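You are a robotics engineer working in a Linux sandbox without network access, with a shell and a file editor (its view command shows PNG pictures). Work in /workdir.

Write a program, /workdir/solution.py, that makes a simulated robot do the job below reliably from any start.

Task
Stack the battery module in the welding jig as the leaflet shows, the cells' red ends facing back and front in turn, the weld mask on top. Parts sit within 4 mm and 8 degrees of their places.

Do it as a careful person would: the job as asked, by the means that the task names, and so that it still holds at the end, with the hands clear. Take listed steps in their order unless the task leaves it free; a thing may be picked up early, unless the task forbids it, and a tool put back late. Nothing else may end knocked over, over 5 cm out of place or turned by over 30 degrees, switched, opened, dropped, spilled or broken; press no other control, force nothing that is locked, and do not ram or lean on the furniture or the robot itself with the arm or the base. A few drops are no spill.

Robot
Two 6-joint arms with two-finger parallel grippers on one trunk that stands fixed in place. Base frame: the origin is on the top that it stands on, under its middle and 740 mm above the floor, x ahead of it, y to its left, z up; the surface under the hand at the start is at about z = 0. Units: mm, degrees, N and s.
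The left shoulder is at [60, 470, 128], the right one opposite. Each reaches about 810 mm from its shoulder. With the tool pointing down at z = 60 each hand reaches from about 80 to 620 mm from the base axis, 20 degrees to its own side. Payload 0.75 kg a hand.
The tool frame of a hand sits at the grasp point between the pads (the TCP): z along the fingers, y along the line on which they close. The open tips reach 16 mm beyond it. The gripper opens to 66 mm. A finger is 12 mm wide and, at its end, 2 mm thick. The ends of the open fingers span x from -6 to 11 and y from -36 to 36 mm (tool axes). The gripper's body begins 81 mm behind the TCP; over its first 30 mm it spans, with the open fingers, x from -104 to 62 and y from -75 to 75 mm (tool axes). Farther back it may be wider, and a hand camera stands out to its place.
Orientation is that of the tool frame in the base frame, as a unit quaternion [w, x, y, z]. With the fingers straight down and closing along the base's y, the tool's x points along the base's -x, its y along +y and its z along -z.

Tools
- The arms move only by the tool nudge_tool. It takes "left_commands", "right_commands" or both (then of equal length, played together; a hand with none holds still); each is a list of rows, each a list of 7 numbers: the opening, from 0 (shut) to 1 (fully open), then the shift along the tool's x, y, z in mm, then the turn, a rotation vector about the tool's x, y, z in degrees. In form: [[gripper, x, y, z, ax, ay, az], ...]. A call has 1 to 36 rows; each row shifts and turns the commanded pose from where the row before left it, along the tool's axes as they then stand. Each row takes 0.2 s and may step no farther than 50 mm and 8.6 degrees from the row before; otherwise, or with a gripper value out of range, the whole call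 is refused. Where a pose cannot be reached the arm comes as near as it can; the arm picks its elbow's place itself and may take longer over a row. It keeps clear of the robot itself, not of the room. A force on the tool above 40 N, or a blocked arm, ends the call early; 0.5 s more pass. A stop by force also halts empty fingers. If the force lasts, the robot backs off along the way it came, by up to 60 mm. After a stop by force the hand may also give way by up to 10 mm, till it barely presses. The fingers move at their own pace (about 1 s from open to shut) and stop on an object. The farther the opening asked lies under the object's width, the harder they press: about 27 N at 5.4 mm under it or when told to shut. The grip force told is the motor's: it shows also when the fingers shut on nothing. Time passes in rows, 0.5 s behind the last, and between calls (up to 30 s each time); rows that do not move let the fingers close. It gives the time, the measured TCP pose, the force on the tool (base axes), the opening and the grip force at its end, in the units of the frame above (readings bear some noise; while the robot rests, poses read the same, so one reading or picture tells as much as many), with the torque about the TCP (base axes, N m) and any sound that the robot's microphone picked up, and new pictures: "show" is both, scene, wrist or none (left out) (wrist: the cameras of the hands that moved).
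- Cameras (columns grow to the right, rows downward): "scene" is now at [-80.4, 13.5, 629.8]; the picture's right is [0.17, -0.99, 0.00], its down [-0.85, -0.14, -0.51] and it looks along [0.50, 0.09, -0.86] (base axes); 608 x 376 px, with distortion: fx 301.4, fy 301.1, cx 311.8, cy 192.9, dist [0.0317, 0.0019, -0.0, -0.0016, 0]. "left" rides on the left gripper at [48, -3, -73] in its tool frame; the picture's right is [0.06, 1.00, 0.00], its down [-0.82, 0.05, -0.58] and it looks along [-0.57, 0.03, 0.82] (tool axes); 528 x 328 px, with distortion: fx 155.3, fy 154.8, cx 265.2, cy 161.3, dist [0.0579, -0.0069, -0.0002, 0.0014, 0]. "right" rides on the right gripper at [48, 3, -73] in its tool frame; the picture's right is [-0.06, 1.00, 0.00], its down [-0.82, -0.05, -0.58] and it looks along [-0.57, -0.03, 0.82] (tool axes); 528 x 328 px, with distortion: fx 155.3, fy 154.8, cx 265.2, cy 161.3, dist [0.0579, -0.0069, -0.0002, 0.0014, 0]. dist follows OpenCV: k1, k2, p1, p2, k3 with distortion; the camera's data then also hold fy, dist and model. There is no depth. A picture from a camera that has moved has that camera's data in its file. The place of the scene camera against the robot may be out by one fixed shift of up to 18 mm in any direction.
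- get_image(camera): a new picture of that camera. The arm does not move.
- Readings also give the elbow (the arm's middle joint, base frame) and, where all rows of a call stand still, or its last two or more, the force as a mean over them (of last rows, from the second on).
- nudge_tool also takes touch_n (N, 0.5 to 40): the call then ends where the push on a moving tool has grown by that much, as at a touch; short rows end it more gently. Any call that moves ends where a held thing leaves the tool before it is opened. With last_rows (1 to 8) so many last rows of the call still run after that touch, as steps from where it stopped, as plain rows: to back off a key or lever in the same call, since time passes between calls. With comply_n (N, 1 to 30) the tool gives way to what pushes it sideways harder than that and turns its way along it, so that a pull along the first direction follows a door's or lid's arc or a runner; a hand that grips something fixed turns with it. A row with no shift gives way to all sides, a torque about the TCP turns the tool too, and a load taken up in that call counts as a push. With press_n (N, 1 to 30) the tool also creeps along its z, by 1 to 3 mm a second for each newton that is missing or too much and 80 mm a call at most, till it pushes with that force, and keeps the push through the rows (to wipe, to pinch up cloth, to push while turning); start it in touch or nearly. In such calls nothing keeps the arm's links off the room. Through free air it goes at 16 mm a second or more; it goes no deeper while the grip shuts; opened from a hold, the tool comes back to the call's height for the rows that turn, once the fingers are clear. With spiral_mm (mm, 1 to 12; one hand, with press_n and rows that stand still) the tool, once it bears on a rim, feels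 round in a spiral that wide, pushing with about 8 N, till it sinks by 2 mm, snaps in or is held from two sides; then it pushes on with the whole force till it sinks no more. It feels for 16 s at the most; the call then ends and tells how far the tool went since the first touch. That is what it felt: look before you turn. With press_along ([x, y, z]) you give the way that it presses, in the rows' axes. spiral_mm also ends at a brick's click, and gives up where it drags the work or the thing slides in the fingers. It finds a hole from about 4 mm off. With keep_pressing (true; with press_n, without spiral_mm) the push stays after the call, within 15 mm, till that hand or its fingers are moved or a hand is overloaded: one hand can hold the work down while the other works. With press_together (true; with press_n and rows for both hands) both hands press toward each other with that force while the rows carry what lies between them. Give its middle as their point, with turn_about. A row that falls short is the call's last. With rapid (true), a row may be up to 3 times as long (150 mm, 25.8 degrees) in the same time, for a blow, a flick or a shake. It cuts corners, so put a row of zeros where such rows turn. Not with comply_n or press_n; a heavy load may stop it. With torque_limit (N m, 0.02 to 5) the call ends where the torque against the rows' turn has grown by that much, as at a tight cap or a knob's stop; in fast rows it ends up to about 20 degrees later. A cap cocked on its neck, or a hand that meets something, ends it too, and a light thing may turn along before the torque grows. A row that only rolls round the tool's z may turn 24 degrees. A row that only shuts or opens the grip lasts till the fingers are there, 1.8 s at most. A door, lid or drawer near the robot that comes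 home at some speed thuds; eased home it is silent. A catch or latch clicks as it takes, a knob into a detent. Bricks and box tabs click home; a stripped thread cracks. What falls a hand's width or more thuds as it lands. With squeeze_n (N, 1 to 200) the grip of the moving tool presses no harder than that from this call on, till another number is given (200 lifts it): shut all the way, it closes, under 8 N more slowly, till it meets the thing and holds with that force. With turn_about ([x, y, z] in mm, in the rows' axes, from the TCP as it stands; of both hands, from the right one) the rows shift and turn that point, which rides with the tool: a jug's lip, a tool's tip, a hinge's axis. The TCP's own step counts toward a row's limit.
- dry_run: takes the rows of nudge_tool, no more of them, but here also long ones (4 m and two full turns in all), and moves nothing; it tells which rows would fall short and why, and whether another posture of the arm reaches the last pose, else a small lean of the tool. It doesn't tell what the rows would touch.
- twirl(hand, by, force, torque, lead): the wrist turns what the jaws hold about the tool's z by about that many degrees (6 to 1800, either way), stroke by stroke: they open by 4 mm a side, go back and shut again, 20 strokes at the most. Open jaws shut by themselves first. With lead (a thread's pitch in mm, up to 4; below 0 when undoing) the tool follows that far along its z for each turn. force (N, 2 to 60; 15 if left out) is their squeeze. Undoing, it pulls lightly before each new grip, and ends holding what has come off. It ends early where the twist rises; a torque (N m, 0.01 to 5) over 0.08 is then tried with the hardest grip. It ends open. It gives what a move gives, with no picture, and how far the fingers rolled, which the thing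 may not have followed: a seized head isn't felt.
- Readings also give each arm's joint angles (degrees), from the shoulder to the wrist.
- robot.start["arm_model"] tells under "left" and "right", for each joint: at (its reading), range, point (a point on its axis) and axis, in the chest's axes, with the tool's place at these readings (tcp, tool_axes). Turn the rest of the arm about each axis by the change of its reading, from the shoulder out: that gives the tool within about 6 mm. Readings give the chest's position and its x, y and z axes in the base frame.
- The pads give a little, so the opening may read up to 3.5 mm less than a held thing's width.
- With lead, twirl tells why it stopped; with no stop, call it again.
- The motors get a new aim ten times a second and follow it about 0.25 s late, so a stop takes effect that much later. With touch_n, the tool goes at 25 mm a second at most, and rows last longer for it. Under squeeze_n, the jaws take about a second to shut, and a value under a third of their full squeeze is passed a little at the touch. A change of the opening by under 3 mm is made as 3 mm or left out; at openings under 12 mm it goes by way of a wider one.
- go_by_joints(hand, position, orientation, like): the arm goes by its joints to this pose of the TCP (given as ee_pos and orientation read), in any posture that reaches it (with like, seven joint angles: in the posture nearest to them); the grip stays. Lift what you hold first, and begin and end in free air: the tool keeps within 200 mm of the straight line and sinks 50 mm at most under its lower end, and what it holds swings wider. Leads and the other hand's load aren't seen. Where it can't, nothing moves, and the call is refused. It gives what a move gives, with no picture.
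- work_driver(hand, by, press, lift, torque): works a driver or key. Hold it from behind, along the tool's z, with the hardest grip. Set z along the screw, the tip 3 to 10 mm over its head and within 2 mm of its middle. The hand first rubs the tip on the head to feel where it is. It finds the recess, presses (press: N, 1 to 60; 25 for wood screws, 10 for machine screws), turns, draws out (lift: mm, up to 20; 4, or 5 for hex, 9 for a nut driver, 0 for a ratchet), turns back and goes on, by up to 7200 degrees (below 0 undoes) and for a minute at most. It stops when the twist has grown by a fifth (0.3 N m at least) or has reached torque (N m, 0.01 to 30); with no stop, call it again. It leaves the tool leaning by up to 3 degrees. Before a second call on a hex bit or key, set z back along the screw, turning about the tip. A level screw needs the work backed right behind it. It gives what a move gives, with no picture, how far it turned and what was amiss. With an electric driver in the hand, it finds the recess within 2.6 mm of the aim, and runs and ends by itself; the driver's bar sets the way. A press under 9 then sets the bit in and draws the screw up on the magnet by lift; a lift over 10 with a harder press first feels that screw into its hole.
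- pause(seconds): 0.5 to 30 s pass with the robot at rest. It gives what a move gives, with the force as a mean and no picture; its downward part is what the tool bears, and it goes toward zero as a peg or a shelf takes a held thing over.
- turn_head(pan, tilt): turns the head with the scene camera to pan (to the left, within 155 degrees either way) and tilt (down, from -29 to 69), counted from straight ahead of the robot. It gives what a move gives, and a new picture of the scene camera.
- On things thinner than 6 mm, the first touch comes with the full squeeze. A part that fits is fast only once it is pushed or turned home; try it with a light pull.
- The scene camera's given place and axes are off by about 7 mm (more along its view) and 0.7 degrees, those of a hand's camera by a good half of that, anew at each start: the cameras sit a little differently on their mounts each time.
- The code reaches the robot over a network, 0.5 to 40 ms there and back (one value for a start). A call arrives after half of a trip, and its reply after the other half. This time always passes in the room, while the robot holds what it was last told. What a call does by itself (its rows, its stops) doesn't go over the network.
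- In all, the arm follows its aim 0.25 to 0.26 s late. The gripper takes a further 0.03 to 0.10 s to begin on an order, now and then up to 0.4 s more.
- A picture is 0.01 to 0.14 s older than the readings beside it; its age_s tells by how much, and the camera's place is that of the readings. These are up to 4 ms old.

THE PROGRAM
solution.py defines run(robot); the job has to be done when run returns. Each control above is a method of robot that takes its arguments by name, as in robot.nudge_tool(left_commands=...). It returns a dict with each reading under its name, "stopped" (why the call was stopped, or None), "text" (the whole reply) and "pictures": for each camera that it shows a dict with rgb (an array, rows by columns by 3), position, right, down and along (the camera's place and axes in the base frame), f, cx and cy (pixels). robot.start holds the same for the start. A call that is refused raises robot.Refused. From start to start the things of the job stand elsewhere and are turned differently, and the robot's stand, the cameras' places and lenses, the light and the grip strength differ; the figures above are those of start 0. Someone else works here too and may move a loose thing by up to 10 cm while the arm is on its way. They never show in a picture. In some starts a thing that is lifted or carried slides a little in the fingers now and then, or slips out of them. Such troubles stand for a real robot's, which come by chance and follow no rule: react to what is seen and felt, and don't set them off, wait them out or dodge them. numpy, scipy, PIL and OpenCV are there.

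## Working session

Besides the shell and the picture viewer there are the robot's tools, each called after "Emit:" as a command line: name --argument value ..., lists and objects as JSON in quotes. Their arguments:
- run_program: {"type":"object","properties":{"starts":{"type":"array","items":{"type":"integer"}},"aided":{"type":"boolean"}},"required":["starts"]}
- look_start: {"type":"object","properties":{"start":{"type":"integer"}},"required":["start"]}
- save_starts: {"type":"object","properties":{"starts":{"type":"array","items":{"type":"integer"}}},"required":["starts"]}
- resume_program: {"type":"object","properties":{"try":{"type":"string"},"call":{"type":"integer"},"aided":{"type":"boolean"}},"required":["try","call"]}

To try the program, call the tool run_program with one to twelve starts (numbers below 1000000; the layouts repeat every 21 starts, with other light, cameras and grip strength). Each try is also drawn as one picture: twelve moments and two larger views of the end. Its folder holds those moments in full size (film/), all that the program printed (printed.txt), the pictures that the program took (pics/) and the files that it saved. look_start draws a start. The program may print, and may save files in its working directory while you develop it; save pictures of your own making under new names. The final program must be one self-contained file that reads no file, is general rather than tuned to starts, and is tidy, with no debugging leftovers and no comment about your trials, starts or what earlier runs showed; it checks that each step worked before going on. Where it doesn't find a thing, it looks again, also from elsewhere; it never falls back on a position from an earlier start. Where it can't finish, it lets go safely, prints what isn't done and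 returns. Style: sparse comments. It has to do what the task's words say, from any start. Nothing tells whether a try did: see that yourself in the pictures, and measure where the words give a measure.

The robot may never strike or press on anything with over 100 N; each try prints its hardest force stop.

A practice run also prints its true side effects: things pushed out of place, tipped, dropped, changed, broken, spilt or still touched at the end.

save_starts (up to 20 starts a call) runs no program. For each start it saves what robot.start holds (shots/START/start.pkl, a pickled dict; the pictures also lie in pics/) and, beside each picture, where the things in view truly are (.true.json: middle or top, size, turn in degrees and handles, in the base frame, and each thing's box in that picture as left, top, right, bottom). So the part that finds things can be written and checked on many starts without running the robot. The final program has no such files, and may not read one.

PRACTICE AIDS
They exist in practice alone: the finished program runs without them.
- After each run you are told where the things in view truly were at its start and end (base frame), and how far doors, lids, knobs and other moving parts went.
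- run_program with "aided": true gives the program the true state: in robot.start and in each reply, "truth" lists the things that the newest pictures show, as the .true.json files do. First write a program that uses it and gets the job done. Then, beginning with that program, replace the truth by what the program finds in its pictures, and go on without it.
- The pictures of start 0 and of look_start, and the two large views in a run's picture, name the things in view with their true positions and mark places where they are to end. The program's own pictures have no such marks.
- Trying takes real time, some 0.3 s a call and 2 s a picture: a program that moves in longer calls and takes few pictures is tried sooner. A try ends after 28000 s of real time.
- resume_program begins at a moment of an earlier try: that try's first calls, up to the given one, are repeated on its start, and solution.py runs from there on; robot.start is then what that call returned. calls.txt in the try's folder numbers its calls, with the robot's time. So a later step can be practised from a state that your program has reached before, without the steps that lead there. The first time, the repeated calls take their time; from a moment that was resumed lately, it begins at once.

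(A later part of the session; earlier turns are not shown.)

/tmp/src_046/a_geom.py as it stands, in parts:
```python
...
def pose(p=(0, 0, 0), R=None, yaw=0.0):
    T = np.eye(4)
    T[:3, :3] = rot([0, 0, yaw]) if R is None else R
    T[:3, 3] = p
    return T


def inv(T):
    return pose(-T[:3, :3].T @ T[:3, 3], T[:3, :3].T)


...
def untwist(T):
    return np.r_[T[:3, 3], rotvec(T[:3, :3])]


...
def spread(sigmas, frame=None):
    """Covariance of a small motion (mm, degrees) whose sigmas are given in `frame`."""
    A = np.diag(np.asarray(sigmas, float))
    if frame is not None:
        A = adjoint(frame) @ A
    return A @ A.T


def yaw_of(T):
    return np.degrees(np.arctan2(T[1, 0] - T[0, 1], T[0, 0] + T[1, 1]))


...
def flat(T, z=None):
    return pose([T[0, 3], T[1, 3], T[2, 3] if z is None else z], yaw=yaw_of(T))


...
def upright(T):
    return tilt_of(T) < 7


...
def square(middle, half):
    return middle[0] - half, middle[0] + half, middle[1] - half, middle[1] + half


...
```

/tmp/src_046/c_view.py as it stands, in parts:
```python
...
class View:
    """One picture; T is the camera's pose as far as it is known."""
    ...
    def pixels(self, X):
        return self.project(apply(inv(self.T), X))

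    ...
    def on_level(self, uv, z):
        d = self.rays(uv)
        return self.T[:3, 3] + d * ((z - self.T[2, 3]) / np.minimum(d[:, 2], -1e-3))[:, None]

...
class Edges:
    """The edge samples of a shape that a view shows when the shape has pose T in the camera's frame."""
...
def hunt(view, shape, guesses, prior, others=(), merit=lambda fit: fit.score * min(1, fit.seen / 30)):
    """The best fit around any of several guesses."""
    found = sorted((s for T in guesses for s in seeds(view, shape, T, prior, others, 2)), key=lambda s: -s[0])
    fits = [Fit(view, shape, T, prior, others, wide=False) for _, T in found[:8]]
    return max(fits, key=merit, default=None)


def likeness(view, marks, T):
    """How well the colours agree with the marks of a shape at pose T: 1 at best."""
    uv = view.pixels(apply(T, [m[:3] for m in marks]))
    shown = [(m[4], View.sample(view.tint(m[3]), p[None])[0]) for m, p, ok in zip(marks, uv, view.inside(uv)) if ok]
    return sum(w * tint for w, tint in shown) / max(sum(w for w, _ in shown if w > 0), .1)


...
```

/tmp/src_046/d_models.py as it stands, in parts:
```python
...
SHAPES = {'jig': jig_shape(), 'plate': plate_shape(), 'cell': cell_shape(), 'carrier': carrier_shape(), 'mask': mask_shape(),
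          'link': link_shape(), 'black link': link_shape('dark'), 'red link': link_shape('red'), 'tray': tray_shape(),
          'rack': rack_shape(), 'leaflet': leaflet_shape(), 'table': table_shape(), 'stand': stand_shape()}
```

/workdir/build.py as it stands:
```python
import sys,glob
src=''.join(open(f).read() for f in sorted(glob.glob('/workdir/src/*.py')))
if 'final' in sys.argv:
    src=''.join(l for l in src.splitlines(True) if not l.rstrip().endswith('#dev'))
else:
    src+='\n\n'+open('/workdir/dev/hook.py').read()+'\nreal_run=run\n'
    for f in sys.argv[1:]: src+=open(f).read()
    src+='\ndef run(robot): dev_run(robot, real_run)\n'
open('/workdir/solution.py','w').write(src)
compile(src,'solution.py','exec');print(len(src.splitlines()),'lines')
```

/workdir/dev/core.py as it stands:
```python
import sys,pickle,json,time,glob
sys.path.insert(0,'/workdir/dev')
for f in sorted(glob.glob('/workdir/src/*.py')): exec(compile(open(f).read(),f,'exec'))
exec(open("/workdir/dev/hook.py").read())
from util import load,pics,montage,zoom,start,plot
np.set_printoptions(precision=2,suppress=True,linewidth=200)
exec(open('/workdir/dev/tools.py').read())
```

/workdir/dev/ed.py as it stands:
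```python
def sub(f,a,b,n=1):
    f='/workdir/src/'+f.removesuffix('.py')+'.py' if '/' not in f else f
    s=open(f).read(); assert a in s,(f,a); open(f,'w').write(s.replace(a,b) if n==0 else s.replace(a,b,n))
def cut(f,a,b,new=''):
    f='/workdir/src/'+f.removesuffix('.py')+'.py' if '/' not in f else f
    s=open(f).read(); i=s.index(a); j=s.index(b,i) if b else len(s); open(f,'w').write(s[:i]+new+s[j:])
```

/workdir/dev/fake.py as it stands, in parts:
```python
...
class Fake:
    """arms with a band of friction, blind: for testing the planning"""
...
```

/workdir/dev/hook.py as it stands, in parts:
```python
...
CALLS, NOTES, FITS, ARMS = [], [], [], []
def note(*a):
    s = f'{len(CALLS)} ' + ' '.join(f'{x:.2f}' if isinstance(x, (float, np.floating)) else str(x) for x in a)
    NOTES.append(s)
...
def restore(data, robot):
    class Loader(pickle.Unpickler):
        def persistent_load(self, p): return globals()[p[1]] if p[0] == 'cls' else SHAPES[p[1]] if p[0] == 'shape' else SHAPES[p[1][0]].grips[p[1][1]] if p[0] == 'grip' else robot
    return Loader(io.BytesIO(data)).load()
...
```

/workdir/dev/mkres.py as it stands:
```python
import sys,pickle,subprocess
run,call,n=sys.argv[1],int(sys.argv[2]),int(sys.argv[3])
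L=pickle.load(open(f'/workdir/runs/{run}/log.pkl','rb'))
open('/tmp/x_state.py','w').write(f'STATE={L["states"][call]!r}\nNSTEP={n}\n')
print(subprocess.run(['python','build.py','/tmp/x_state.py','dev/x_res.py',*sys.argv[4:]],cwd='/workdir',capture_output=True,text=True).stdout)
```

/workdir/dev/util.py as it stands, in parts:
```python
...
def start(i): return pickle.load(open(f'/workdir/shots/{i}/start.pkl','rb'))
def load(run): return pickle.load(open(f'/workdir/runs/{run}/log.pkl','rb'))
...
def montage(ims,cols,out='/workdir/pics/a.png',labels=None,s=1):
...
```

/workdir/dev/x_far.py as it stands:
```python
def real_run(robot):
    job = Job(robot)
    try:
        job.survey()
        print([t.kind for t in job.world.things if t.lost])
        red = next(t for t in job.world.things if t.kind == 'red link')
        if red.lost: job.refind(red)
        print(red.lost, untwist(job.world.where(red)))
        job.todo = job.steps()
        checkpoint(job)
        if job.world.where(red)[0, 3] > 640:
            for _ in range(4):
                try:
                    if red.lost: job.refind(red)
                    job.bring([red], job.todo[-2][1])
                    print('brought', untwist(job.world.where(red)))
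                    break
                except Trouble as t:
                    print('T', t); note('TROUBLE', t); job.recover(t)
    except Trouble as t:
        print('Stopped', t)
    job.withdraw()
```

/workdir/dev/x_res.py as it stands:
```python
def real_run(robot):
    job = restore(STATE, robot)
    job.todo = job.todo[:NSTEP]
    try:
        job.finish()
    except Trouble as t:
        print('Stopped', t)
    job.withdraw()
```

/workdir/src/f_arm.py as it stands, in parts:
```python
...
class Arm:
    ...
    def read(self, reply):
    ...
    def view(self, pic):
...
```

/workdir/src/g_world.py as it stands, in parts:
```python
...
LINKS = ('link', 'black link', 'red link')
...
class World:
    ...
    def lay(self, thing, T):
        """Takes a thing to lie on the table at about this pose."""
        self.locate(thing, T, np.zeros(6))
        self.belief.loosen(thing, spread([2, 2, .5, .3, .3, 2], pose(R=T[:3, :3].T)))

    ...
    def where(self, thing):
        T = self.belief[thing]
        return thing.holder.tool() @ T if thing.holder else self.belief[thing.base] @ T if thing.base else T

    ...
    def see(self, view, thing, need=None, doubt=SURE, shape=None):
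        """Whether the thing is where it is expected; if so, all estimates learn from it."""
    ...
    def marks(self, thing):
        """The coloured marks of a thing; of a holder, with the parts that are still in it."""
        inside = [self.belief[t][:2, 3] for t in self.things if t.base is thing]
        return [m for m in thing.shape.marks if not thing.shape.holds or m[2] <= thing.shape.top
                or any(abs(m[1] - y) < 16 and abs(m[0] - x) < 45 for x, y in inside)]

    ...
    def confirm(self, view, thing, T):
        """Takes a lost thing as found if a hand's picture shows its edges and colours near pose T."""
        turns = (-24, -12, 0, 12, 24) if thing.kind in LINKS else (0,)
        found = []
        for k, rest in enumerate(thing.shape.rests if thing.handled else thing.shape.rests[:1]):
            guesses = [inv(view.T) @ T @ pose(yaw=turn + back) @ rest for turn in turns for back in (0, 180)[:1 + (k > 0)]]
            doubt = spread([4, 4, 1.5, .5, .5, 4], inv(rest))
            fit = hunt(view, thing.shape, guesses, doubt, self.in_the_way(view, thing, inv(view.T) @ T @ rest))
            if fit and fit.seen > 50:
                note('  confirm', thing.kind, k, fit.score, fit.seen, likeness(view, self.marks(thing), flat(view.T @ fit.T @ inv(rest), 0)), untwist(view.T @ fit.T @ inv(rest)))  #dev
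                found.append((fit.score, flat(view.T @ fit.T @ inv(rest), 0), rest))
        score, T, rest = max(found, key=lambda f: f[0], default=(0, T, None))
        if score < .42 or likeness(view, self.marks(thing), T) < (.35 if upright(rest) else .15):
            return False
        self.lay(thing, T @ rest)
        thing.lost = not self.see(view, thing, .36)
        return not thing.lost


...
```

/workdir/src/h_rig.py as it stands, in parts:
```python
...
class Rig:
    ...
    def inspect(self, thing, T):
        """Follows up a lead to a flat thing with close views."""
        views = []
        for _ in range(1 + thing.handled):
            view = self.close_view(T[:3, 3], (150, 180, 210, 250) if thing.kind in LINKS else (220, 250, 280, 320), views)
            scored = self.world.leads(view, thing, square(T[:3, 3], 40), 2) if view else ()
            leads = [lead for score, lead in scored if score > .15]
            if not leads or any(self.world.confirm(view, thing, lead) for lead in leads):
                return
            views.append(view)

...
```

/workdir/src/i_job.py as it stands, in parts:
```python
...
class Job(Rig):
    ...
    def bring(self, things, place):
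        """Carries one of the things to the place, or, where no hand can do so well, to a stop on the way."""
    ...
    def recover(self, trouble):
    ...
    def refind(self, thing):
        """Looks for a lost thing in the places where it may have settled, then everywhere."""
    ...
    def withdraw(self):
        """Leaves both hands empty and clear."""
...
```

Emit:
run_program --starts '[147,156,135]'

```text
start 147: the program ran to its end; ended at 216 s after 83 calls; force stops 0; side effects: none; picture: runs/047_start147/film.png
truly, at the start (base frame, mm): small battery cell middle [363.0, 453.0, 65.0], turned -88.0 degrees; small battery cell middle [365.0, 391.0, 65.0], turned -88.0 degrees; small battery cell middle [368.0, 329.0, 65.0], turned -88.0 degrees; small battery cell middle [467.0, 457.0, 65.0], turned -88.0 degrees; small battery cell middle [469.0, 395.0, 65.0], turned -88.0 degrees; small battery cell middle [472.0, 333.0, 65.0], turned -88.0 degrees; insulating plate middle [412.0, -143.0, 57.0], turned -92.0 degrees; insulating plate middle [411.0, -179.0, 57.0], turned -92.0 degrees; insulating plate middle [410.0, -215.0, 57.0], turned -92.0 degrees; insulating plate middle [408.0, -251.0, 57.0], turned -92.0 degrees; insulating plate middle [407.0, -287.0, 57.0], turned -92.0 degrees; link carrier middle [169.0, -305.0, 7.0], turned -166.0 degrees; cell link middle [319.0, 43.0, 8.0], turned 73.0 degrees; cell link middle [434.0, 15.0, 8.0], turned -130.0 degrees; cell link middle [259.0, -181.0, 8.0], turned 126.0 degrees; cell link middle [417.0, -82.0, 8.0], turned 140.0 degrees
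truly, at the end (base frame, mm): small battery cell middle [363.0, 453.0, 65.0], turned -88.0 degrees; small battery cell middle [365.0, 391.0, 65.0], turned -88.0 degrees; small battery cell middle [368.0, 329.0, 65.0], turned -88.0 degrees; small battery cell middle [467.0, 457.0, 65.0], turned -88.0 degrees; small battery cell middle [469.0, 395.0, 65.0], turned -88.0 degrees; small battery cell middle [472.0, 333.0, 65.0], turned -88.0 degrees; insulating plate middle [412.0, -143.0, 57.0], turned -92.0 degrees; insulating plate middle [411.0, -179.0, 57.0], turned -92.0 degrees; insulating plate middle [410.0, -215.0, 57.0], turned -92.0 degrees; insulating plate middle [408.0, -251.0, 57.0], turned -92.0 degrees; insulating plate middle [407.0, -287.0, 57.0], turned -92.0 degrees; link carrier middle [169.0, -305.0, 7.0], turned -166.0 degrees; cell link middle [319.0, 43.0, 8.0], turned 73.0 degrees; cell link middle [434.0, 15.0, 8.0], turned -130.0 degrees; cell link middle [259.0, -181.0, 8.0], turned 126.0 degrees; cell link middle [417.0, -82.0, 8.0], turned 140.0 degrees
['link']
False [ 613.7 -205.4    0.3    0.    -0.1   75.4]
calls 83 wall 154 cpu 37

start 156: the program ran to its end; ended at 148 s after 55 calls; force stops 0; side effects: none; picture: runs/047_start156/film.png
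truly, at the start (base frame, mm): small battery cell middle [225.0, 396.0, 65.0], turned -88.0 degrees; small battery cell middle [227.0, 334.0, 65.0], turned -88.0 degrees; small battery cell middle [229.0, 272.0, 65.0], turned -88.0 degrees; small battery cell middle [329.0, 399.0, 65.0], turned -88.0 degrees; small battery cell middle [331.0, 337.0, 65.0], turned -88.0 degrees; small battery cell middle [333.0, 275.0, 65.0], turned -88.0 degrees; insulating plate middle [308.0, -212.0, 57.0], turned -90.0 degrees; insulating plate middle [308.0, -248.0, 57.0], turned -90.0 degrees; insulating plate middle [308.0, -284.0, 57.0], turned -90.0 degrees; insulating plate middle [309.0, -320.0, 57.0], turned -90.0 degrees; insulating plate middle [309.0, -356.0, 57.0], turned -90.0 degrees; link carrier middle [275.0, -476.0, 7.0], turned -12.0 degrees; cell link middle [265.0, 60.0, 8.0], turned 44.0 degrees; cell link middle [426.0, -323.0, 8.0], turned -147.0 degrees; cell link middle [212.0, -189.0, 8.0], turned 103.0 degrees; cell link middle [51.0, -201.0, 8.0], turned 102.0 degrees
truly, at the end (base frame, mm): small battery cell middle [225.0, 396.0, 65.0], turned -88.0 degrees; small battery cell middle [227.0, 334.0, 65.0], turned -88.0 degrees; small battery cell middle [229.0, 272.0, 65.0], turned -88.0 degrees; small battery cell middle [329.0, 399.0, 65.0], turned -88.0 degrees; small battery cell middle [331.0, 337.0, 65.0], turned -88.0 degrees; small battery cell middle [333.0, 275.0, 65.0], turned -88.0 degrees; insulating plate middle [308.0, -212.0, 57.0], turned -90.0 degrees; insulating plate middle [308.0, -248.0, 57.0], turned -90.0 degrees; insulating plate middle [308.0, -284.0, 57.0], turned -90.0 degrees; insulating plate middle [309.0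, -320.0, 57.0], turned -90.0 degrees; insulating plate middle [309.0, -356.0, 57.0], turned -90.0 degrees; link carrier middle [275.0, -476.0, 7.0], turned -12.0 degrees; cell link middle [265.0, 60.0, 8.0], turned 44.0 degrees; cell link middle [426.0, -323.0, 8.0], turned -147.0 degrees; cell link middle [212.0, -189.0, 8.0], turned 103.0 degrees; cell link middle [51.0, -201.0, 8.0], turned 102.0 degrees
[]
False [ 142.9 -293.2    0.4    0.     0.    89.4]
calls 55 wall 108 cpu 26

start 135: the program ran to its end; ended at 165 s after 68 calls; force stops 0; side effects: none; picture: runs/047_start135/film.png
truly, at the start (base frame, mm): small battery cell middle [225.0, 396.0, 65.0], turned -88.0 degrees; small battery cell middle [227.0, 334.0, 65.0], turned -88.0 degrees; small battery cell middle [229.0, 272.0, 65.0], turned -88.0 degrees; small battery cell middle [329.0, 399.0, 65.0], turned -88.0 degrees; small battery cell middle [331.0, 337.0, 65.0], turned -88.0 degrees; small battery cell middle [332.0, 276.0, 65.0], turned -88.0 degrees; insulating plate middle [308.0, -212.0, 57.0], turned -90.0 degrees; insulating plate middle [308.0, -248.0, 57.0], turned -90.0 degrees; insulating plate middle [308.0, -284.0, 57.0], turned -90.0 degrees; insulating plate middle [309.0, -320.0, 57.0], turned -90.0 degrees; insulating plate middle [309.0, -356.0, 57.0], turned -90.0 degrees; link carrier middle [275.0, -476.0, 7.0], turned -12.0 degrees; cell link middle [265.0, 60.0, 8.0], turned 44.0 degrees; cell link middle [426.0, -323.0, 8.0], turned -147.0 degrees; cell link middle [212.0, -189.0, 8.0], turned 103.0 degrees; cell link middle [52.0, -201.0, 8.0], turned 102.0 degrees
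truly, at the end (base frame, mm): small battery cell middle [225.0, 396.0, 65.0], turned -88.0 degrees; small battery cell middle [227.0, 334.0, 65.0], turned -88.0 degrees; small battery cell middle [229.0, 272.0, 65.0], turned -88.0 degrees; small battery cell middle [329.0, 399.0, 65.0], turned -88.0 degrees; small battery cell middle [331.0, 337.0, 65.0], turned -88.0 degrees; small battery cell middle [332.0, 276.0, 65.0], turned -88.0 degrees; insulating plate middle [308.0, -212.0, 57.0], turned -90.0 degrees; insulating plate middle [308.0, -248.0, 57.0], turned -90.0 degrees; insulating plate middle [308.0, -284.0, 57.0], turned -90.0 degrees; insulating plate middle [309.0, -320.0, 57.0], turned -90.0 degrees; insulating plate middle [309.0, -356.0, 57.0], turned -90.0 degrees; link carrier middle [275.0, -476.0, 7.0], turned -12.0 degrees; cell link middle [265.0, 60.0, 8.0], turned 44.0 degrees; cell link middle [426.0, -323.0, 8.0], turned -147.0 degrees; cell link middle [212.0, -189.0, 8.0], turned 103.0 degrees; cell link middle [52.0, -201.0, 8.0], turned 102.0 degrees
[]
False [ 144.8 -288.8    0.3    0.     0.    89.4]
calls 68 wall 119 cpu 26
```

```bash
cd /workdir; for s in 156 135 147; do grep -E "align|offsets|fit [0-9]+ jig" runs/047_start$s/notes.txt | cut -c1-130 | head -14; echo; done; grep -E "leads|confirm" runs/047_start147/notes.txt | cut -c1-220; cd dev; cat > t_b.py <<'E'
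from core import *
def rd(p): return cv2.imread(p)[:,:,::-1].copy()
R='/workdir/runs/046_start147/pics/'
montage([rd(R+f+'.png') for f in ('041_right','046_right','075_right','078_right')],2,s=1.2)
E
python t_b.py
```

```text
3   fit 2 jig  0.60 252 [-0.2  0.1 14.2  0.3 -0.1  0. ] chi 1.34
4   fit 3 jig  0.61 252 [-0.5  2.5 14.2  0.3 -0.1 -0. ] chi 1.32
5   fit 5 jig  0.61 252 [ 0.3  2.9 14.2  0.3 -0.1 -0. ] chi 1.32
7 align [0. 0. 0. 0. 0. 7.]
7   fit 11 jig  0.58 348 [15.9 23.7 -7.3  2.3 -2.  -2.9] chi 3.78
9   fit 12 jig  0.54 349 [ 3.1  4.1 -6.3  1.1 -0.6  0.2] chi 2.97
11   fit 13 jig  0.60 347 [-1.7 -0.2 -0.  -0.2  0.1  0. ] chi 2.02
13   fit 14 jig  0.58 305 [-0.7 -2.6  0.2 -0.4 -0.   0.1] chi 2.40
13 offsets left 4 [ 0.5  0.1 -0.1  1.7 -1.6  9.6] [145.9  17.5  -0.1  -0.    0.   -0.9]
16 align [0. 0. 0. 0. 0. 0.]
16   fit 15 jig  0.53 353 [ 8.2  6.  -4.9 -0.5 -4.4  4.7] chi 2.75
18   fit 16 jig  0.51 354 [ 1.8  0.6  1.4 -0.2 -0.5 -0.1] chi 2.64
20   fit 17 jig  0.56 348 [-1.4 -0.  -0.5  0.2  0.   0.1] chi 1.95
22   fit 18 jig  0.58 291 [-1.2  2.4  0.8  0.4 -0.   0. ] chi 2.49

3   fit 2 jig  0.57 226 [-0.3 -0.1 11.6 -0.2  0.   0. ] chi 1.12
4   fit 3 jig  0.57 226 [-1.6 -1.8 11.6 -0.2  0.1  0. ] chi 1.10
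5   fit 5 jig  0.57 226 [-1.9 -2.  11.6 -0.2  0.  -0. ] chi 1.11
7 align [0. 0. 0. 0. 0. 7.]
7   fit 11 jig  0.51 322 [ 9.6  2.3 -8.2  2.2 -2.  -2.6] chi 2.75
9   fit 12 jig  0.50 345 [ 0.1  0.4  2.4  0.5 -0.3 -0.3] chi 3.05
11   fit 13 jig  0.52 344 [0.3 0.5 1.  0.1 0.1 0.2] chi 1.70
13   fit 14 jig  0.55 314 [-0.  -3.4  1.1 -0.5  0.1  0. ] chi 2.75
13 offsets left 4 [-0.  -0.7  0.6  1.6 -1.4  9.3] [149.   22.9  -0.   -0.    0.   -0.5]
16 align [0. 0. 0. 0. 0. 0.]
16   fit 15 jig  0.54 343 [ 6.3  0.7 -5.  -0.3 -4.6  4.2] chi 2.61
18   fit 16 jig  0.60 357 [ 1.1  1.1  0.6  0.1 -0.2  0. ] chi 1.32
20   fit 17 jig  0.57 359 [-1.4 -0.5 -0.7 -0.2 -0.   0.1] chi 1.87
22   fit 18 jig  0.69 332 [-1.1  1.2  0.   0.2  0.1 -0. ] chi 1.53

3   fit 2 jig  0.53 212 [-0.4 -0.1  5.2  0.  -0.5 -0. ] chi 0.84
4   fit 3 jig  0.53 212 [ 3.   0.3  5.1  0.  -0.5  0. ] chi 0.82
5   fit 5 jig  0.53 212 [ 4.2  0.5  5.1  0.  -0.5  0. ] chi 0.81
7 align [0. 0. 0. 0. 0. 0.]
7   fit 11 jig  0.51 353 [-7.  -6.4 -5.   0.4  1.4 -1. ] chi 1.94
9   fit 12 jig  0.46 351 [ 2.7  0.   4.   0.1 -0.4  0.1] chi 2.97
11   fit 13 jig  0.53 368 [-1.7  1.4 -0.5  0.   0.4  0.1] chi 2.09
13   fit 14 jig  0.55 453 [ 0.9  0.  -0.1  0.   0.2  0.4] chi 2.21
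15   fit 15 jig  0.52 289 [-0.5 -2.4  0.7 -0.3 -0.   0. ] chi 2.55
15 offsets left 5 [ 0.  -0.3 -0.1 -1.1 -0.8  0.7] [252.9  72.3  -0.1  -0.   -0.    0. ]
18 align [0. 0. 0. 0. 0. 0.]
18   fit 16 jig  0.46 357 [-8.7 -4.9 -2.9  0.4  3.2 -3.6] chi 2.18
20   fit 17 jig  0.48 366 [ 2.  -0.1 -1.4  0.1 -0.3  0.2] chi 2.09
22   fit 18 jig  0.52 349 [-2.4 -1.4 -1.7  0.2  0.2  0.1] chi 3.65

28 leads link 1.00 [ 254.2 -182.8] link 0.92 [ 614.2 -221.8] link 0.87 [413.2 -86.8] link 0.85 [443.2   9.2] link 0.81 [119.2 357.2] link 0.78 [ 581.2 -206.8] link 0.75 [ 461.2 -116.8] black link 0.64 [128.2 357.2] black
31   confirm link 0 0.68 120.75 0.82 [ 260.7 -182.5   -0.5   -0.2   -0.1   35.4]
35   confirm link 0 0.49 105.99 0.11 [ 612.5 -207.3    3.    -0.1   -0.2   71.8]
35   confirm link 0 0.23 95.26 0.25 [ 593.2 -215.4    0.4    0.    -0.1  163.9]
38   confirm link 0 0.77 102.15 0.78 [419.5 -84.5   0.4   0.3   0.2  49.7]
42   confirm link 0 0.57 116.31 0.56 [433.7  13.4   0.2  -0.    0.2 140. ]
46   confirm link 0 0.68 113.85 -0.14 [128.4 356.9   1.3   0.    0.1 168.1]
46   confirm link 0 0.33 106.10 -0.18 [125.9 344.   -0.9  -0.4   0.3 -11.1]
51   confirm link 0 0.41 89.54 0.11 [ 613.3 -207.4    2.3    0.    -0.1   72. ]
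51   confirm link 0 0.21 70.43 -0.33 [ 602.5 -197.2    1.4    0.    -0.1  148.4]
58   confirm black link 0 0.66 98.30 1.00 [129.2 357.    0.7  -0.1  -0.  168.1]
63   confirm red link 0 0.53 112.23 0.93 [ 613.2 -205.9    2.2    0.2   -0.2   75.5]
67 leads link 1.00 [317.2  39.2] link 0.45 [326.2  72.2] link 0.34 [317.2   6.2] link 0.15 [401.2 -47.8] link 0.11 [365.2  45.2]
70   confirm link 0 0.64 118.77 0.76 [318.3  41.8  -0.3  -0.   -0.4 163. ]
80 leads link 0.46 [407.2 -83.8] link 0.30 [437.2  -5.8] link 0.27 [326.2  18.2] link 0.20 [386.2 264.2] link 0.18 [317.2 105.2] link 0.17 [ 410.2 -116.8] link 0.14 [386.2 -50.8]
```

View /workdir/pics/a.png

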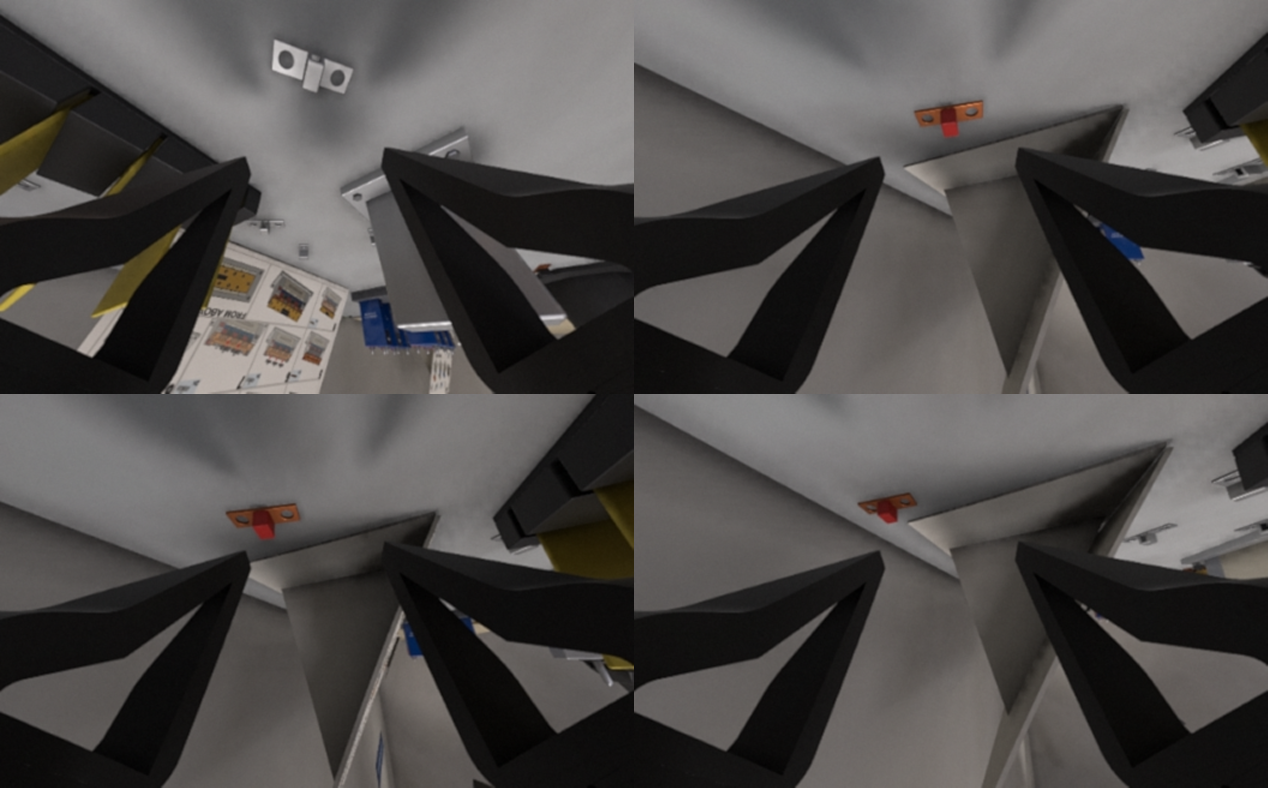

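```bash
cd /workdir; sed -n 95,102p runs/046_start147/calls.txt; python - <<'E'
import pickle
s=pickle.load(open('shots/0/start.pkl','rb'))
import numpy as np
def plain(o):
    if isinstance(o,dict): return {k:plain(v) for k,v in o.items()}
    if isinstance(o,(list,tuple,np.ndarray)): return [plain(v) for v in o]
    return o.item() if hasattr(o,'item') else o
open('/tmp/x_pre.py','w').write(f'''
_far=real_run
def real_run(robot):
    print([k for k in ('arm_model','chest position') if k in robot.start], list(robot.start.get('pictures',[])))
    robot.start=dict(robot.start)
    robot.start.setdefault('arm_model',{plain(s['arm_model'])!r})
    robot.start['pictures']={{h:robot.get_image(camera=h)['pictures'][h] for h in ('left','right')}}
    _far(robot)
''')
E
python build.py dev/x_far.py /tmp/x_pre.py
```

```text
95 214.7 s nudge_tool
96 221.1 s nudge_tool
97 221.8 s nudge_tool
98 226.2 s nudge_tool
99 226.9 s nudge_tool
100 229.8 s nudge_tool
101 230.5 s nudge_tool
102 231.3 s nudge_tool
2499 lines
```

Emit:
resume_program --try "046_start147" --call 83

```text
start 147: the program ran to its end; ended at 553 s after 157 calls; force stops 0; side effects: none; picture: runs/048_start147/film.png
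truly, at the start (base frame, mm): small battery cell middle [363.0, 453.0, 65.0], turned -88.0 degrees; small battery cell middle [365.0, 391.0, 65.0], turned -88.0 degrees; small battery cell middle [368.0, 329.0, 65.0], turned -88.0 degrees; small battery cell middle [467.0, 457.0, 65.0], turned -88.0 degrees; small battery cell middle [469.0, 395.0, 65.0], turned -88.0 degrees; small battery cell middle [472.0, 333.0, 65.0], turned -88.0 degrees; insulating plate middle [412.0, -143.0, 57.0], turned -92.0 degrees; insulating plate middle [411.0, -179.0, 57.0], turned -92.0 degrees; insulating plate middle [410.0, -215.0, 57.0], turned -92.0 degrees; insulating plate middle [408.0, -251.0, 57.0], turned -92.0 degrees; insulating plate middle [407.0, -287.0, 57.0], turned -92.0 degrees; link carrier middle [169.0, -305.0, 7.0], turned -166.0 degrees; cell link middle [319.0, 43.0, 8.0], turned 73.0 degrees; cell link middle [434.0, 15.0, 8.0], turned -130.0 degrees; cell link middle [259.0, -181.0, 8.0], turned 126.0 degrees; cell link middle [417.0, -82.0, 8.0], turned 140.0 degrees
truly, at the end (base frame, mm): small battery cell middle [363.0, 453.0, 65.0], turned -88.0 degrees; small battery cell middle [365.0, 391.0, 65.0], turned -88.0 degrees; small battery cell middle [368.0, 329.0, 65.0], turned -88.0 degrees; small battery cell middle [467.0, 457.0, 65.0], turned -88.0 degrees; small battery cell middle [469.0, 395.0, 65.0], turned -88.0 degrees; small battery cell middle [472.0, 333.0, 65.0], turned -88.0 degrees; insulating plate middle [412.0, -143.0, 57.0], turned -92.0 degrees; insulating plate middle [411.0, -179.0, 57.0], turned -92.0 degrees; insulating plate middle [410.0, -215.0, 57.0], turned -92.0 degrees; insulating plate middle [408.0,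 -251.0, 57.0], turned -92.0 degrees; insulating plate middle [407.0, -287.0, 57.0], turned -92.0 degrees; link carrier middle [169.0, -305.0, 7.0], turned -166.0 degrees; cell link middle [434.0, 15.0, 8.0], turned -130.0 degrees; cell link middle [259.0, -181.0, 8.0], turned 126.0 degrees; cell link middle [417.0, -82.0, 8.0], turned 140.0 degrees; cell link middle [525.0, -282.0, 8.0], turned 73.0 degrees
['arm_model', 'chest position'] []
['link', 'red link']
True [0. 0. 0. 0. 0. 0.]
calls 157 wall 251 cpu 57
```

```bash
cd /workdir; grep -E "leads|confirm|TROUBLE|leaflet|table|offsets" runs/048_start147/notes.txt | cut -c1-200 | tail -40; ls runs/048_start147/pics | grep png | tr '\n' ' '
```

```text
17 offsets left 5 [ 0.2 -0.3 -0.  -1.1 -0.8  0.7] [251.5  71.9  -0.1  -0.   -0.   -0. ]
28 offsets right 5 [ 0.7 -0.5 -0.4 -2.1 -0.1 -2.6] [249.4  69.5  -0.3   0.   -0.   -0.2]
30 leads link 1.00 [ 256.7 -179.2] link 0.89 [412.7 -83.2] link 0.84 [436.7  15.8] link 0.80 [118.7 354.8] link 0.66 [211.7 -92.2] link 0.62 [700.7 651.8] link 0.57 [-28.3 663.8] black link 0.67 [127.
33   confirm link 0 0.66 126.15 0.77 [ 262.2 -181.3   -2.    -0.2   -0.    35.4]
36   confirm link 0 0.80 109.03 0.94 [420.2 -83.3  -0.1   0.3   0.2  49.7]
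40   confirm link 0 0.62 124.48 0.65 [434.4  13.5  -0.3  -0.    0.3 139.9]
44   confirm link 0 0.67 107.20 -0.19 [128.4 357.7   1.6  -0.   -0.1 168.4]
44   confirm link 0 0.32 105.73 -0.20 [125.8 344.7  -0.2  -0.2   0.2 -11.1]
51   confirm black link 0 0.49 121.97 1.00 [128.  356.5   2.3   0.4  -0.1 167.9]
59   confirm link 0 0.21 76.09 0.94 [729.  634.2  -0.5   0.   -0.   84. ]
59   confirm link 0 0.29 87.07 -0.10 [718.8 657.9  -0.9   0.2  -0.1  88.7]
65   confirm link 0 0.16 131.98 0.04 [ 16.8 681.2   0.3   0.1   0.   89.8]
65   confirm link 0 0.06 81.96 0.00 [-65.2 675.9   0.7   0.   -0.   24.8]
76 leads link 1.00 [319.7  39.8] link 0.35 [325.7  72.8] link 0.29 [316.7   6.8] link 0.20 [ 409.7 -104.2] link 0.11 [412.7  27.8]
79   confirm link 0 0.67 119.34 0.51 [318.6  42.3   0.    0.4  -0.  -17.1]
85   confirm link 0 0.14 73.51 0.20 [310.9  24.4  -0.2  -0.    0.    2.7]
89 leads link 0.50 [394.7 264.8] link 0.35 [409.7 -68.2] link 0.35 [361.7  99.8] link 0.32 [325.7  15.8] link 0.26 [313.7 111.8] link 0.24 [ 418.7 -101.2] link 0.21 [436.7  -2.2]
96   confirm link 0 0.09 104.32 0.41 [325.7  57.7   0.5  -0.   -0.   47.8]
99   confirm link 0 0.11 98.72 0.13 [311.4  70.6   0.4   0.   -0.  -12.2]
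101 leads
104 leads
108 leads
112 leads
116 leads red link 0.65 [ 688.7 -194.2] red link 0.13 [ 676.7 -161.2]
119   confirm red link 0 0.42 80.72 0.91 [ 691.2 -185.5    1.9   -0.1   -0.1   78.2]
119   confirm red link 0 0.15 93.07 0.28 [ 664.2 -181.3   -0.1   -0.1   -0.1   83.2]
122 leads red link 0.16 [ 676.7 -167.2] red link 0.14 [ 679.7 -203.2]
125 leads red link 0.19 [ 286.7 -269.2] red link 0.14 [ 289.7 -236.2]
128 leads red link 0.67 [ 688.7 -188.2] red link 0.13 [ 655.7 -191.2]
131 leads
134 leads
138 leads
141 leads
144 leads
147 leads
150 leads
153 leads
155 leads
156 leads
157 leads
110_left.png 111_right.png 114_scene.png 115_scene.png 116_scene.png 118_left.png 121_left.png 123_left.png 125_left.png 128_left.png 131_right.png 134_right.png 136_right.png 138_right.png 141_right.png 143_scene.png 146_right.png 149_right.png 154_left.png 158_left.png 166_left.png 171_right.png 175_left.png 182_left.png 189_left.png 194_left.png 197_left.png 200_left.png 204_left.png 208_right.png 213_left.png 216_left.png 219_left.png 221_scene.png 224_left.png 228_right.png 233_left.png 237_right.png 240_right.png 243_right.png 247_right.png 250_right.png 253_right.png 256_right.png 261_left.png 264_left.png 267_left.png 270_left.png 273_left.png 277_left.png 279_scene.png 280_scene.png 281_scene.png 
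```

```bash
cd /workdir; cat runs/0[34]*/notes.txt | awk '$2=="confirm"{k=($4=="link"||$4=="black"||$4=="red"); if($3=="link"){s=$5;l=$7;n=$3} else if($4=="link"){s=$6;l=$8;n=$3} else next; if(s>=.27&&s<.43&&l>.6) print}' | cut -c1-110 | sort -k3,3 -k5,6 | head -50; cd dev; cat > t_b.py <<'E'
from core import *
def rd(p): return cv2.imread(p)[:,:,::-1].copy()
def pic(p):
    d=json.load(open(p.replace('.png','.json'))); d['rgb']=rd(p); return d
v=View(pic('/workdir/runs/048_start147/pics/240_right.png'));print(v.T[:3,3])
fit=hunt(v,SHAPES['red link'],[inv(v.T)@pose([691+a,-186+b,0],yaw=78) for a in(-8,0,8) for b in (-8,0,8)],spread([5,5,2,1,1,4]));print(fit.score,fit.seen)
im=rd('/workdir/runs/048_start147/pics/240_right.png')
e=Edges(v,SHAPES['red link'],fit.T);c=e.uv.mean(0).astype(int)
z=cv2.resize(im[c[1]-40:c[1]+40,c[0]-60:c[0]+60],None,fx=5,fy=5,interpolation=cv2.INTER_CUBIC);z2=z.copy()
for u in e.uv: cv2.circle(z2,tuple(np.round((u-c+[60.5,40.5])*5).astype(int).tolist()),1,(0,255,0),-1)
montage([z,z2],2)
E
python t_b.py
```

```text
1274   confirm black link 1 0.38 116.24 0.69 [ 109.3   52.8    0.1    0.1   -0.1 -178.3]
1122   confirm link 3 0.27 146.79 0.83 [ 473.4 -318.2   -2.5    0.1    0.2 -165.3]
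918   confirm link 2 0.27 173.34 0.74 [ 434.8 -176.1    0.4   -0.2    0.1  133.3]
63   confirm link 0 0.27 62.79 0.83 [728.1 547.4  -0.3  -0.   -0.  113.4]
46   confirm link 0 0.27 67.95 0.89 [726.4 536.3  -0.2   0.    0.1 112.4]
1142   confirm link 3 0.28 131.80 0.92 [434.8 -91.7   0.9   0.    0.1 163.7]
48   confirm link 0 0.28 56.58 0.80 [675.6 481.1  -1.   -0.   -0.   70.5]
47   confirm link 0 0.28 64.98 0.91 [728.7 642.4  -0.4   0.1   0.1 110.8]
40   confirm link 0 0.29 113.83 0.64 [327.5 -19.1   0.4  -0.    0.   14. ]
1142   confirm link 2 0.29 132.35 0.99 [436.7 -89.7  -0.5   0.1  -0.1 -24.3]
1122   confirm link 2 0.29 146.11 0.83 [ 473.  -318.6   -2.1    0.     0.1    9.2]
1129   confirm link 2 0.30 126.86 0.89 [ 549.  -365.1   -1.9   -0.2   -0.1 -159. ]
66   confirm link 0 0.30 79.98 0.84 [384.5 -11.3   0.6   0.1  -0.   67.2]
29   confirm link 0 0.30 99.78 0.62 [384.4 -33.9   0.6  -0.   -0.1 125.6]
1142   confirm link 1 0.31 119.51 0.90 [437.2 -88.1  -0.3  -0.   -0.3 -19.2]
918   confirm link 0 0.37 117.16 0.74 [ 435.4 -175.6    0.2    0.1   -0.1  133.6]
32   confirm link 0 0.38 103.17 0.76 [384.4 -34.1  -0.1  -0.   -0.1 125.9]
1067   confirm link 2 0.38 160.18 0.98 [ 161.5 -232.2   -2.8   -0.2    0.1  167.3]
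1067   confirm link 3 0.40 104.65 0.92 [ 163.3 -225.2    0.4    0.1   -0.3  -13.1]
918   confirm link 3 0.40 112.92 0.62 [ 443.3 -167.9   -0.1   -0.2   -0.2  -46. ]
796   confirm link 0 0.41 84.16 0.75 [ -13.5 -144.7   -1.2   -0.1   -0.1  155.1]
119   confirm red link 0 0.42 80.72 0.91 [ 691.2 -185.5    1.9   -0.1   -0.1   78.2]
1302   confirm red link 1 0.36 126.22 1.00 [ 294.6 -420.8    0.4   -0.6    0.3  148.1]
1302   confirm red link 2 0.40 142.20 1.00 [ 294.5 -418.9   -1.9   -0.    -0.1  -32.1]
1302   confirm red link 3 0.38 140.68 0.92 [ 295.5 -416.8   -0.6   -0.    -0.1  -33. ]
[ 579.7 -297.   147.3]
0.4678377264874731 82.47662876640806
```

View /workdir/pics/a.png

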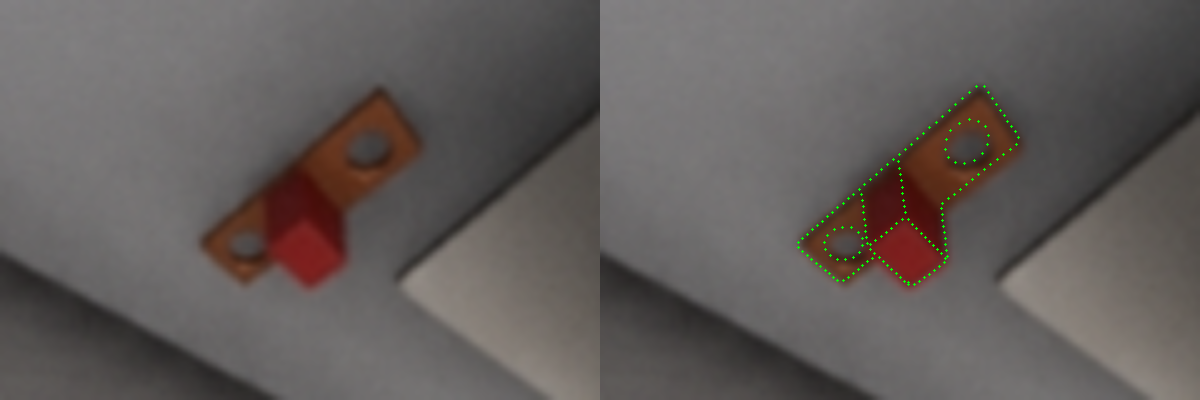

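```bash
cd /workdir; python - <<'E'
import sys; sys.path.insert(0,'dev')
from ed import *
sub('g_world','''        if score < .42 or likeness(view, self.marks(thing), T) < (.35 if upright(rest) else .15):
            return False
        self.lay(thing, T @ rest)
        thing.lost = not self.see(view, thing, .36)
''','''        if not found:
            return False
        score, T, rest = max(found, key=lambda f: f[0])
        alike = likeness(view, self.marks(thing), T)
        # In shadow a link's edges are faint, so there its colours must make up for them.
        need = .34 if thing.kind in LINKS and upright(rest) and alike > .72 else .42
        if score < need or alike < (.35 if upright(rest) else .15):
            return False
        self.lay(thing, T @ rest)
        thing.lost = not self.see(view, thing, need - .06)
''')
sub('g_world',"        score, T, rest = max(found, key=lambda f: f[0], default=(0, T, None))\n","")
sub('h_rig',"for _ in range(1 + thing.handled):","for _ in range(1 + (thing.handled or thing.kind in LINKS[1:])):")
E
python build.py dev/x_far.py /tmp/x_pre.py
```

```text
2504 lines
```

Emit:
resume_program --try "046_start147" --call 83

```text
start 147: the program ran to its end; ended at 561 s after 171 calls; force stops 0; side effects: none; picture: runs/049_start147/film.png
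truly, at the start (base frame, mm): small battery cell middle [363.0, 453.0, 65.0], turned -88.0 degrees; small battery cell middle [365.0, 391.0, 65.0], turned -88.0 degrees; small battery cell middle [368.0, 329.0, 65.0], turned -88.0 degrees; small battery cell middle [467.0, 457.0, 65.0], turned -88.0 degrees; small battery cell middle [469.0, 395.0, 65.0], turned -88.0 degrees; small battery cell middle [472.0, 333.0, 65.0], turned -88.0 degrees; insulating plate middle [412.0, -143.0, 57.0], turned -92.0 degrees; insulating plate middle [411.0, -179.0, 57.0], turned -92.0 degrees; insulating plate middle [410.0, -215.0, 57.0], turned -92.0 degrees; insulating plate middle [408.0, -251.0, 57.0], turned -92.0 degrees; insulating plate middle [407.0, -287.0, 57.0], turned -92.0 degrees; link carrier middle [169.0, -305.0, 7.0], turned -166.0 degrees; cell link middle [319.0, 43.0, 8.0], turned 73.0 degrees; cell link middle [434.0, 15.0, 8.0], turned -130.0 degrees; cell link middle [259.0, -181.0, 8.0], turned 126.0 degrees; cell link middle [417.0, -82.0, 8.0], turned 140.0 degrees
truly, at the end (base frame, mm): small battery cell middle [363.0, 453.0, 65.0], turned -88.0 degrees; small battery cell middle [365.0, 391.0, 65.0], turned -88.0 degrees; small battery cell middle [368.0, 329.0, 65.0], turned -88.0 degrees; small battery cell middle [467.0, 457.0, 65.0], turned -88.0 degrees; small battery cell middle [469.0, 395.0, 65.0], turned -88.0 degrees; small battery cell middle [472.0, 333.0, 65.0], turned -88.0 degrees; insulating plate middle [412.0, -143.0, 57.0], turned -92.0 degrees; insulating plate middle [411.0, -179.0, 57.0], turned -92.0 degrees; insulating plate middle [410.0, -215.0, 57.0], turned -92.0 degrees; insulating plate middle [408.0,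 -251.0, 57.0], turned -92.0 degrees; insulating plate middle [407.0, -287.0, 57.0], turned -92.0 degrees; link carrier middle [169.0, -305.0, 7.0], turned -166.0 degrees; cell link middle [434.0, 15.0, 8.0], turned -130.0 degrees; cell link middle [259.0, -181.0, 8.0], turned 126.0 degrees; cell link middle [417.0, -82.0, 8.0], turned 140.0 degrees; cell link middle [525.0, -282.0, 8.0], turned 73.0 degrees
['arm_model', 'chest position'] []
['link', 'red link']
True [0. 0. 0. 0. 0. 0.]
calls 171 wall 306 cpu 58
```

```bash
cd /workdir; awk '$1>=100' runs/049_start147/notes.txt | grep -v "fit [0-9]* jig" | cut -c1-200 | tail -40; ls runs/049_start147/pics | grep png | tr '\n' ' '
```

```text
103 leads link 0.38 [382.8 264.8] link 0.33 [352.8  93.8] link 0.33 [310.8   6.8] link 0.29 [415.8 -89.2] link 0.29 [334.8  42.8] link 0.26 [436.8  -2.2] link 0.19 [307.8 -35.2]
112 leads
115 leads
119 leads
123 leads
127 leads red link 0.65 [ 688.8 -188.2] red link 0.11 [ 655.8 -185.2]
130   confirm red link 0 0.42 89.77 0.53 [ 692.  -184.9    4.6   -0.2   -0.3   76.7]
130   confirm red link 0 0.16 65.42 0.07 [ 728.4 -184.8   -0.6    0.2    0.1   85.7]
136 leads red link 0.16 [ 676.8 -170.2] red link 0.15 [ 679.8 -203.2]
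139 leads red link 0.13 [ 280.8 -269.2]
142 leads red link 0.65 [ 688.8 -188.2] red link 0.16 [ 655.8 -188.2]
145 leads
148 leads
152 leads
155 leads
158 leads
161 leads
164 leads
167 leads
169 leads
170 leads
171 leads
171 checkpoint 20
110_left.png 111_right.png 114_scene.png 115_scene.png 116_scene.png 118_left.png 121_left.png 123_left.png 125_left.png 128_left.png 131_right.png 134_right.png 136_right.png 138_right.png 141_right.png 143_scene.png 146_right.png 149_right.png 154_left.png 159_left.png 166_left.png 171_right.png 175_left.png 182_left.png 204_left.png 208_left.png 212_left.png 215_left.png 218_left.png 223_right.png 227_left.png 230_left.png 232_scene.png 235_left.png 239_right.png 244_left.png 248_right.png 251_right.png 254_right.png 258_right.png 261_right.png 264_right.png 267_right.png 270_right.png 275_left.png 278_left.png 281_left.png 284_left.png 288_left.png 291_left.png 293_scene.png 294_scene.png 295_scene.png 
```

```bash
cd /workdir; python - <<'E'
import sys; sys.path.insert(0,'dev')
from ed import *
sub('g_world',"found.append((fit.score, flat(view.T @ fit.T @ inv(rest), 0), rest))","found.append((fit.score, view.T @ fit.T @ inv(rest), rest))")
sub('g_world',"likeness(view, self.marks(thing), flat(view.T @ fit.T @ inv(rest), 0)), untwist","likeness(view, self.marks(thing), view.T @ fit.T @ inv(rest)), untwist")
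sub('g_world',"        self.lay(thing, T @ rest)\n","        self.lay(thing, pose(view.on_level(view.pixels(T[:3, 3]), 0)[0], yaw=yaw_of(T)) @ rest)\n")
E
grep -n "def flat" -A4 src/a_geom.py; grep -n "def pose" -A8 src/a_geom.py; grep -n "def apply" -A3 src/a_geom.py
cd dev; cat > t_b.py <<'E'
from core import *
exec(open('fake.py').read())
def rd(p): return cv2.imread(p)[:,:,::-1].copy()
L=load('049_start147')
ims=[]
for call in (127,130,133,142):
    job=restore(L['states'][171],Fake(0));w=job.world;arm=job.arms[1]
    d=L['calls'][call-1][2];arm.read(d);p=dict(d['pictures']['right']);p['rgb']=rd(f'/workdir/runs/049_start147/pics/{call+121}_right.png')
    v=arm.view(p);red=next(t for t in w.things if t.kind=='red link')
    leads=w.leads(v,red,square([689,-188],40),2);NOTES.clear()
    print(call,v.T[:3,3],[(round(s,2),T[:2,3]) for s,T in leads],w.confirm(v,red,leads[0][1]),untwist(w.where(red)));print('\n'.join(NOTES))
    ims.append(p['rgb'])
montage(ims,2)
E
python t_b.py
```

```text
77:def flat(T, z=None):
78-    return pose([T[0, 3], T[1, 3], T[2, 3] if z is None else z], yaw=yaw_of(T))
79-
80-
81-def tilt_of(T):
29:def pose(p=(0, 0, 0), R=None, yaw=0.0):
30-    T = np.eye(4)
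31-    T[:3, :3] = rot([0, 0, yaw]) if R is None else R
32-    T[:3, 3] = p
33-    return T
34-
35-
36-def inv(T):
37-    return pose(-T[:3, :3].T @ T[:3, 3], T[:3, :3].T)
40:def apply(T, X):
41-    return np.asarray(X, float) @ T[:3, :3].T + T[:3, 3]
42-
43-
127 [ 475.32 -301.49  210.32] [(0.66, array([ 691., -189.])), (0.17, array([ 658., -183.]))] False [0. 0. 0. 0. 0. 0.]

130 [ 589.69 -281.58  102.2 ] [(0.63, array([ 691., -192.])), (0.18, array([ 730., -183.]))] True [ 695.46 -181.12   -0.02   -0.08   -0.09   80.68]
0   confirm red link 0 0.42 88.93 0.93 [ 692.5  -184.57    4.39   -0.03   -0.18   77.43]
0   fit 0 red link  0.33 85 [-1.64  1.7  -0.18 -0.14  0.03  3.29] chi 1.99
133 [ 511.75 -267.64  144.34] [(0.73, array([ 694., -189.])), (0.26, array([ 661., -180.]))] False [0. 0. 0. 0. 0. 0.]
[ WARN:0@1.877] global loadsave.cpp:275 findDecoder imread_('/workdir/runs/049_start147/pics/263_right.png'): can't open/read file: check file path/integrity
Traceback (most recent call last):
  File "/workdir/dev/t_b.py", line 8, in <module>
    d=L['calls'][call-1][2];arm.read(d);p=dict(d['pictures']['right']);p['rgb']=rd(f'/workdir/runs/049_start147/pics/{call+121}_right.png')
                                                                                ~~^^^^^^^^^^^^^^^^^^^^^^^^^^^^^^^^^^^^^^^^^^^^^^^^^^^^^^^^^
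  File "/workdir/dev/t_b.py", line 3, in rd
    def rd(p): return cv2.imread(p)[:,:,::-1].copy()
                      ~~~~~~~~~~~~~^^^^^^^^^^
TypeError: 'NoneType' object is not subscriptable
```

View /workdir/pics/a.png

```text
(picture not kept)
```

```bash
cd /workdir; tail -3 runs/049_start147/calls.txt; cat > /tmp/x_far2.py <<'E'
def real_run(robot):
    job = restore(STATE, robot)
    red = next(t for t in job.world.things if t.kind == 'red link')
    try:
        job.inspect(red, pose([689, -188, 0]))
        for _ in range(4):
            try:
                if red.lost: job.refind(red)
                print(red.lost, untwist(job.world.where(red)))
                job.bring([red], job.todo[-2][1])
                print('brought', untwist(job.world.where(red)))
                break
            except Trouble as t:
                print('T', t); note('TROUBLE', t); job.recover(t)
    except Trouble as t:
        print('Stopped', t)
    job.withdraw()
E
python dev/mkres.py 049_start147 171 1 /tmp/x_far2.py
```

```text
252 557.3 s turn_head
253 558.9 s turn_head
254 560.5 s turn_head
2501 lines
```

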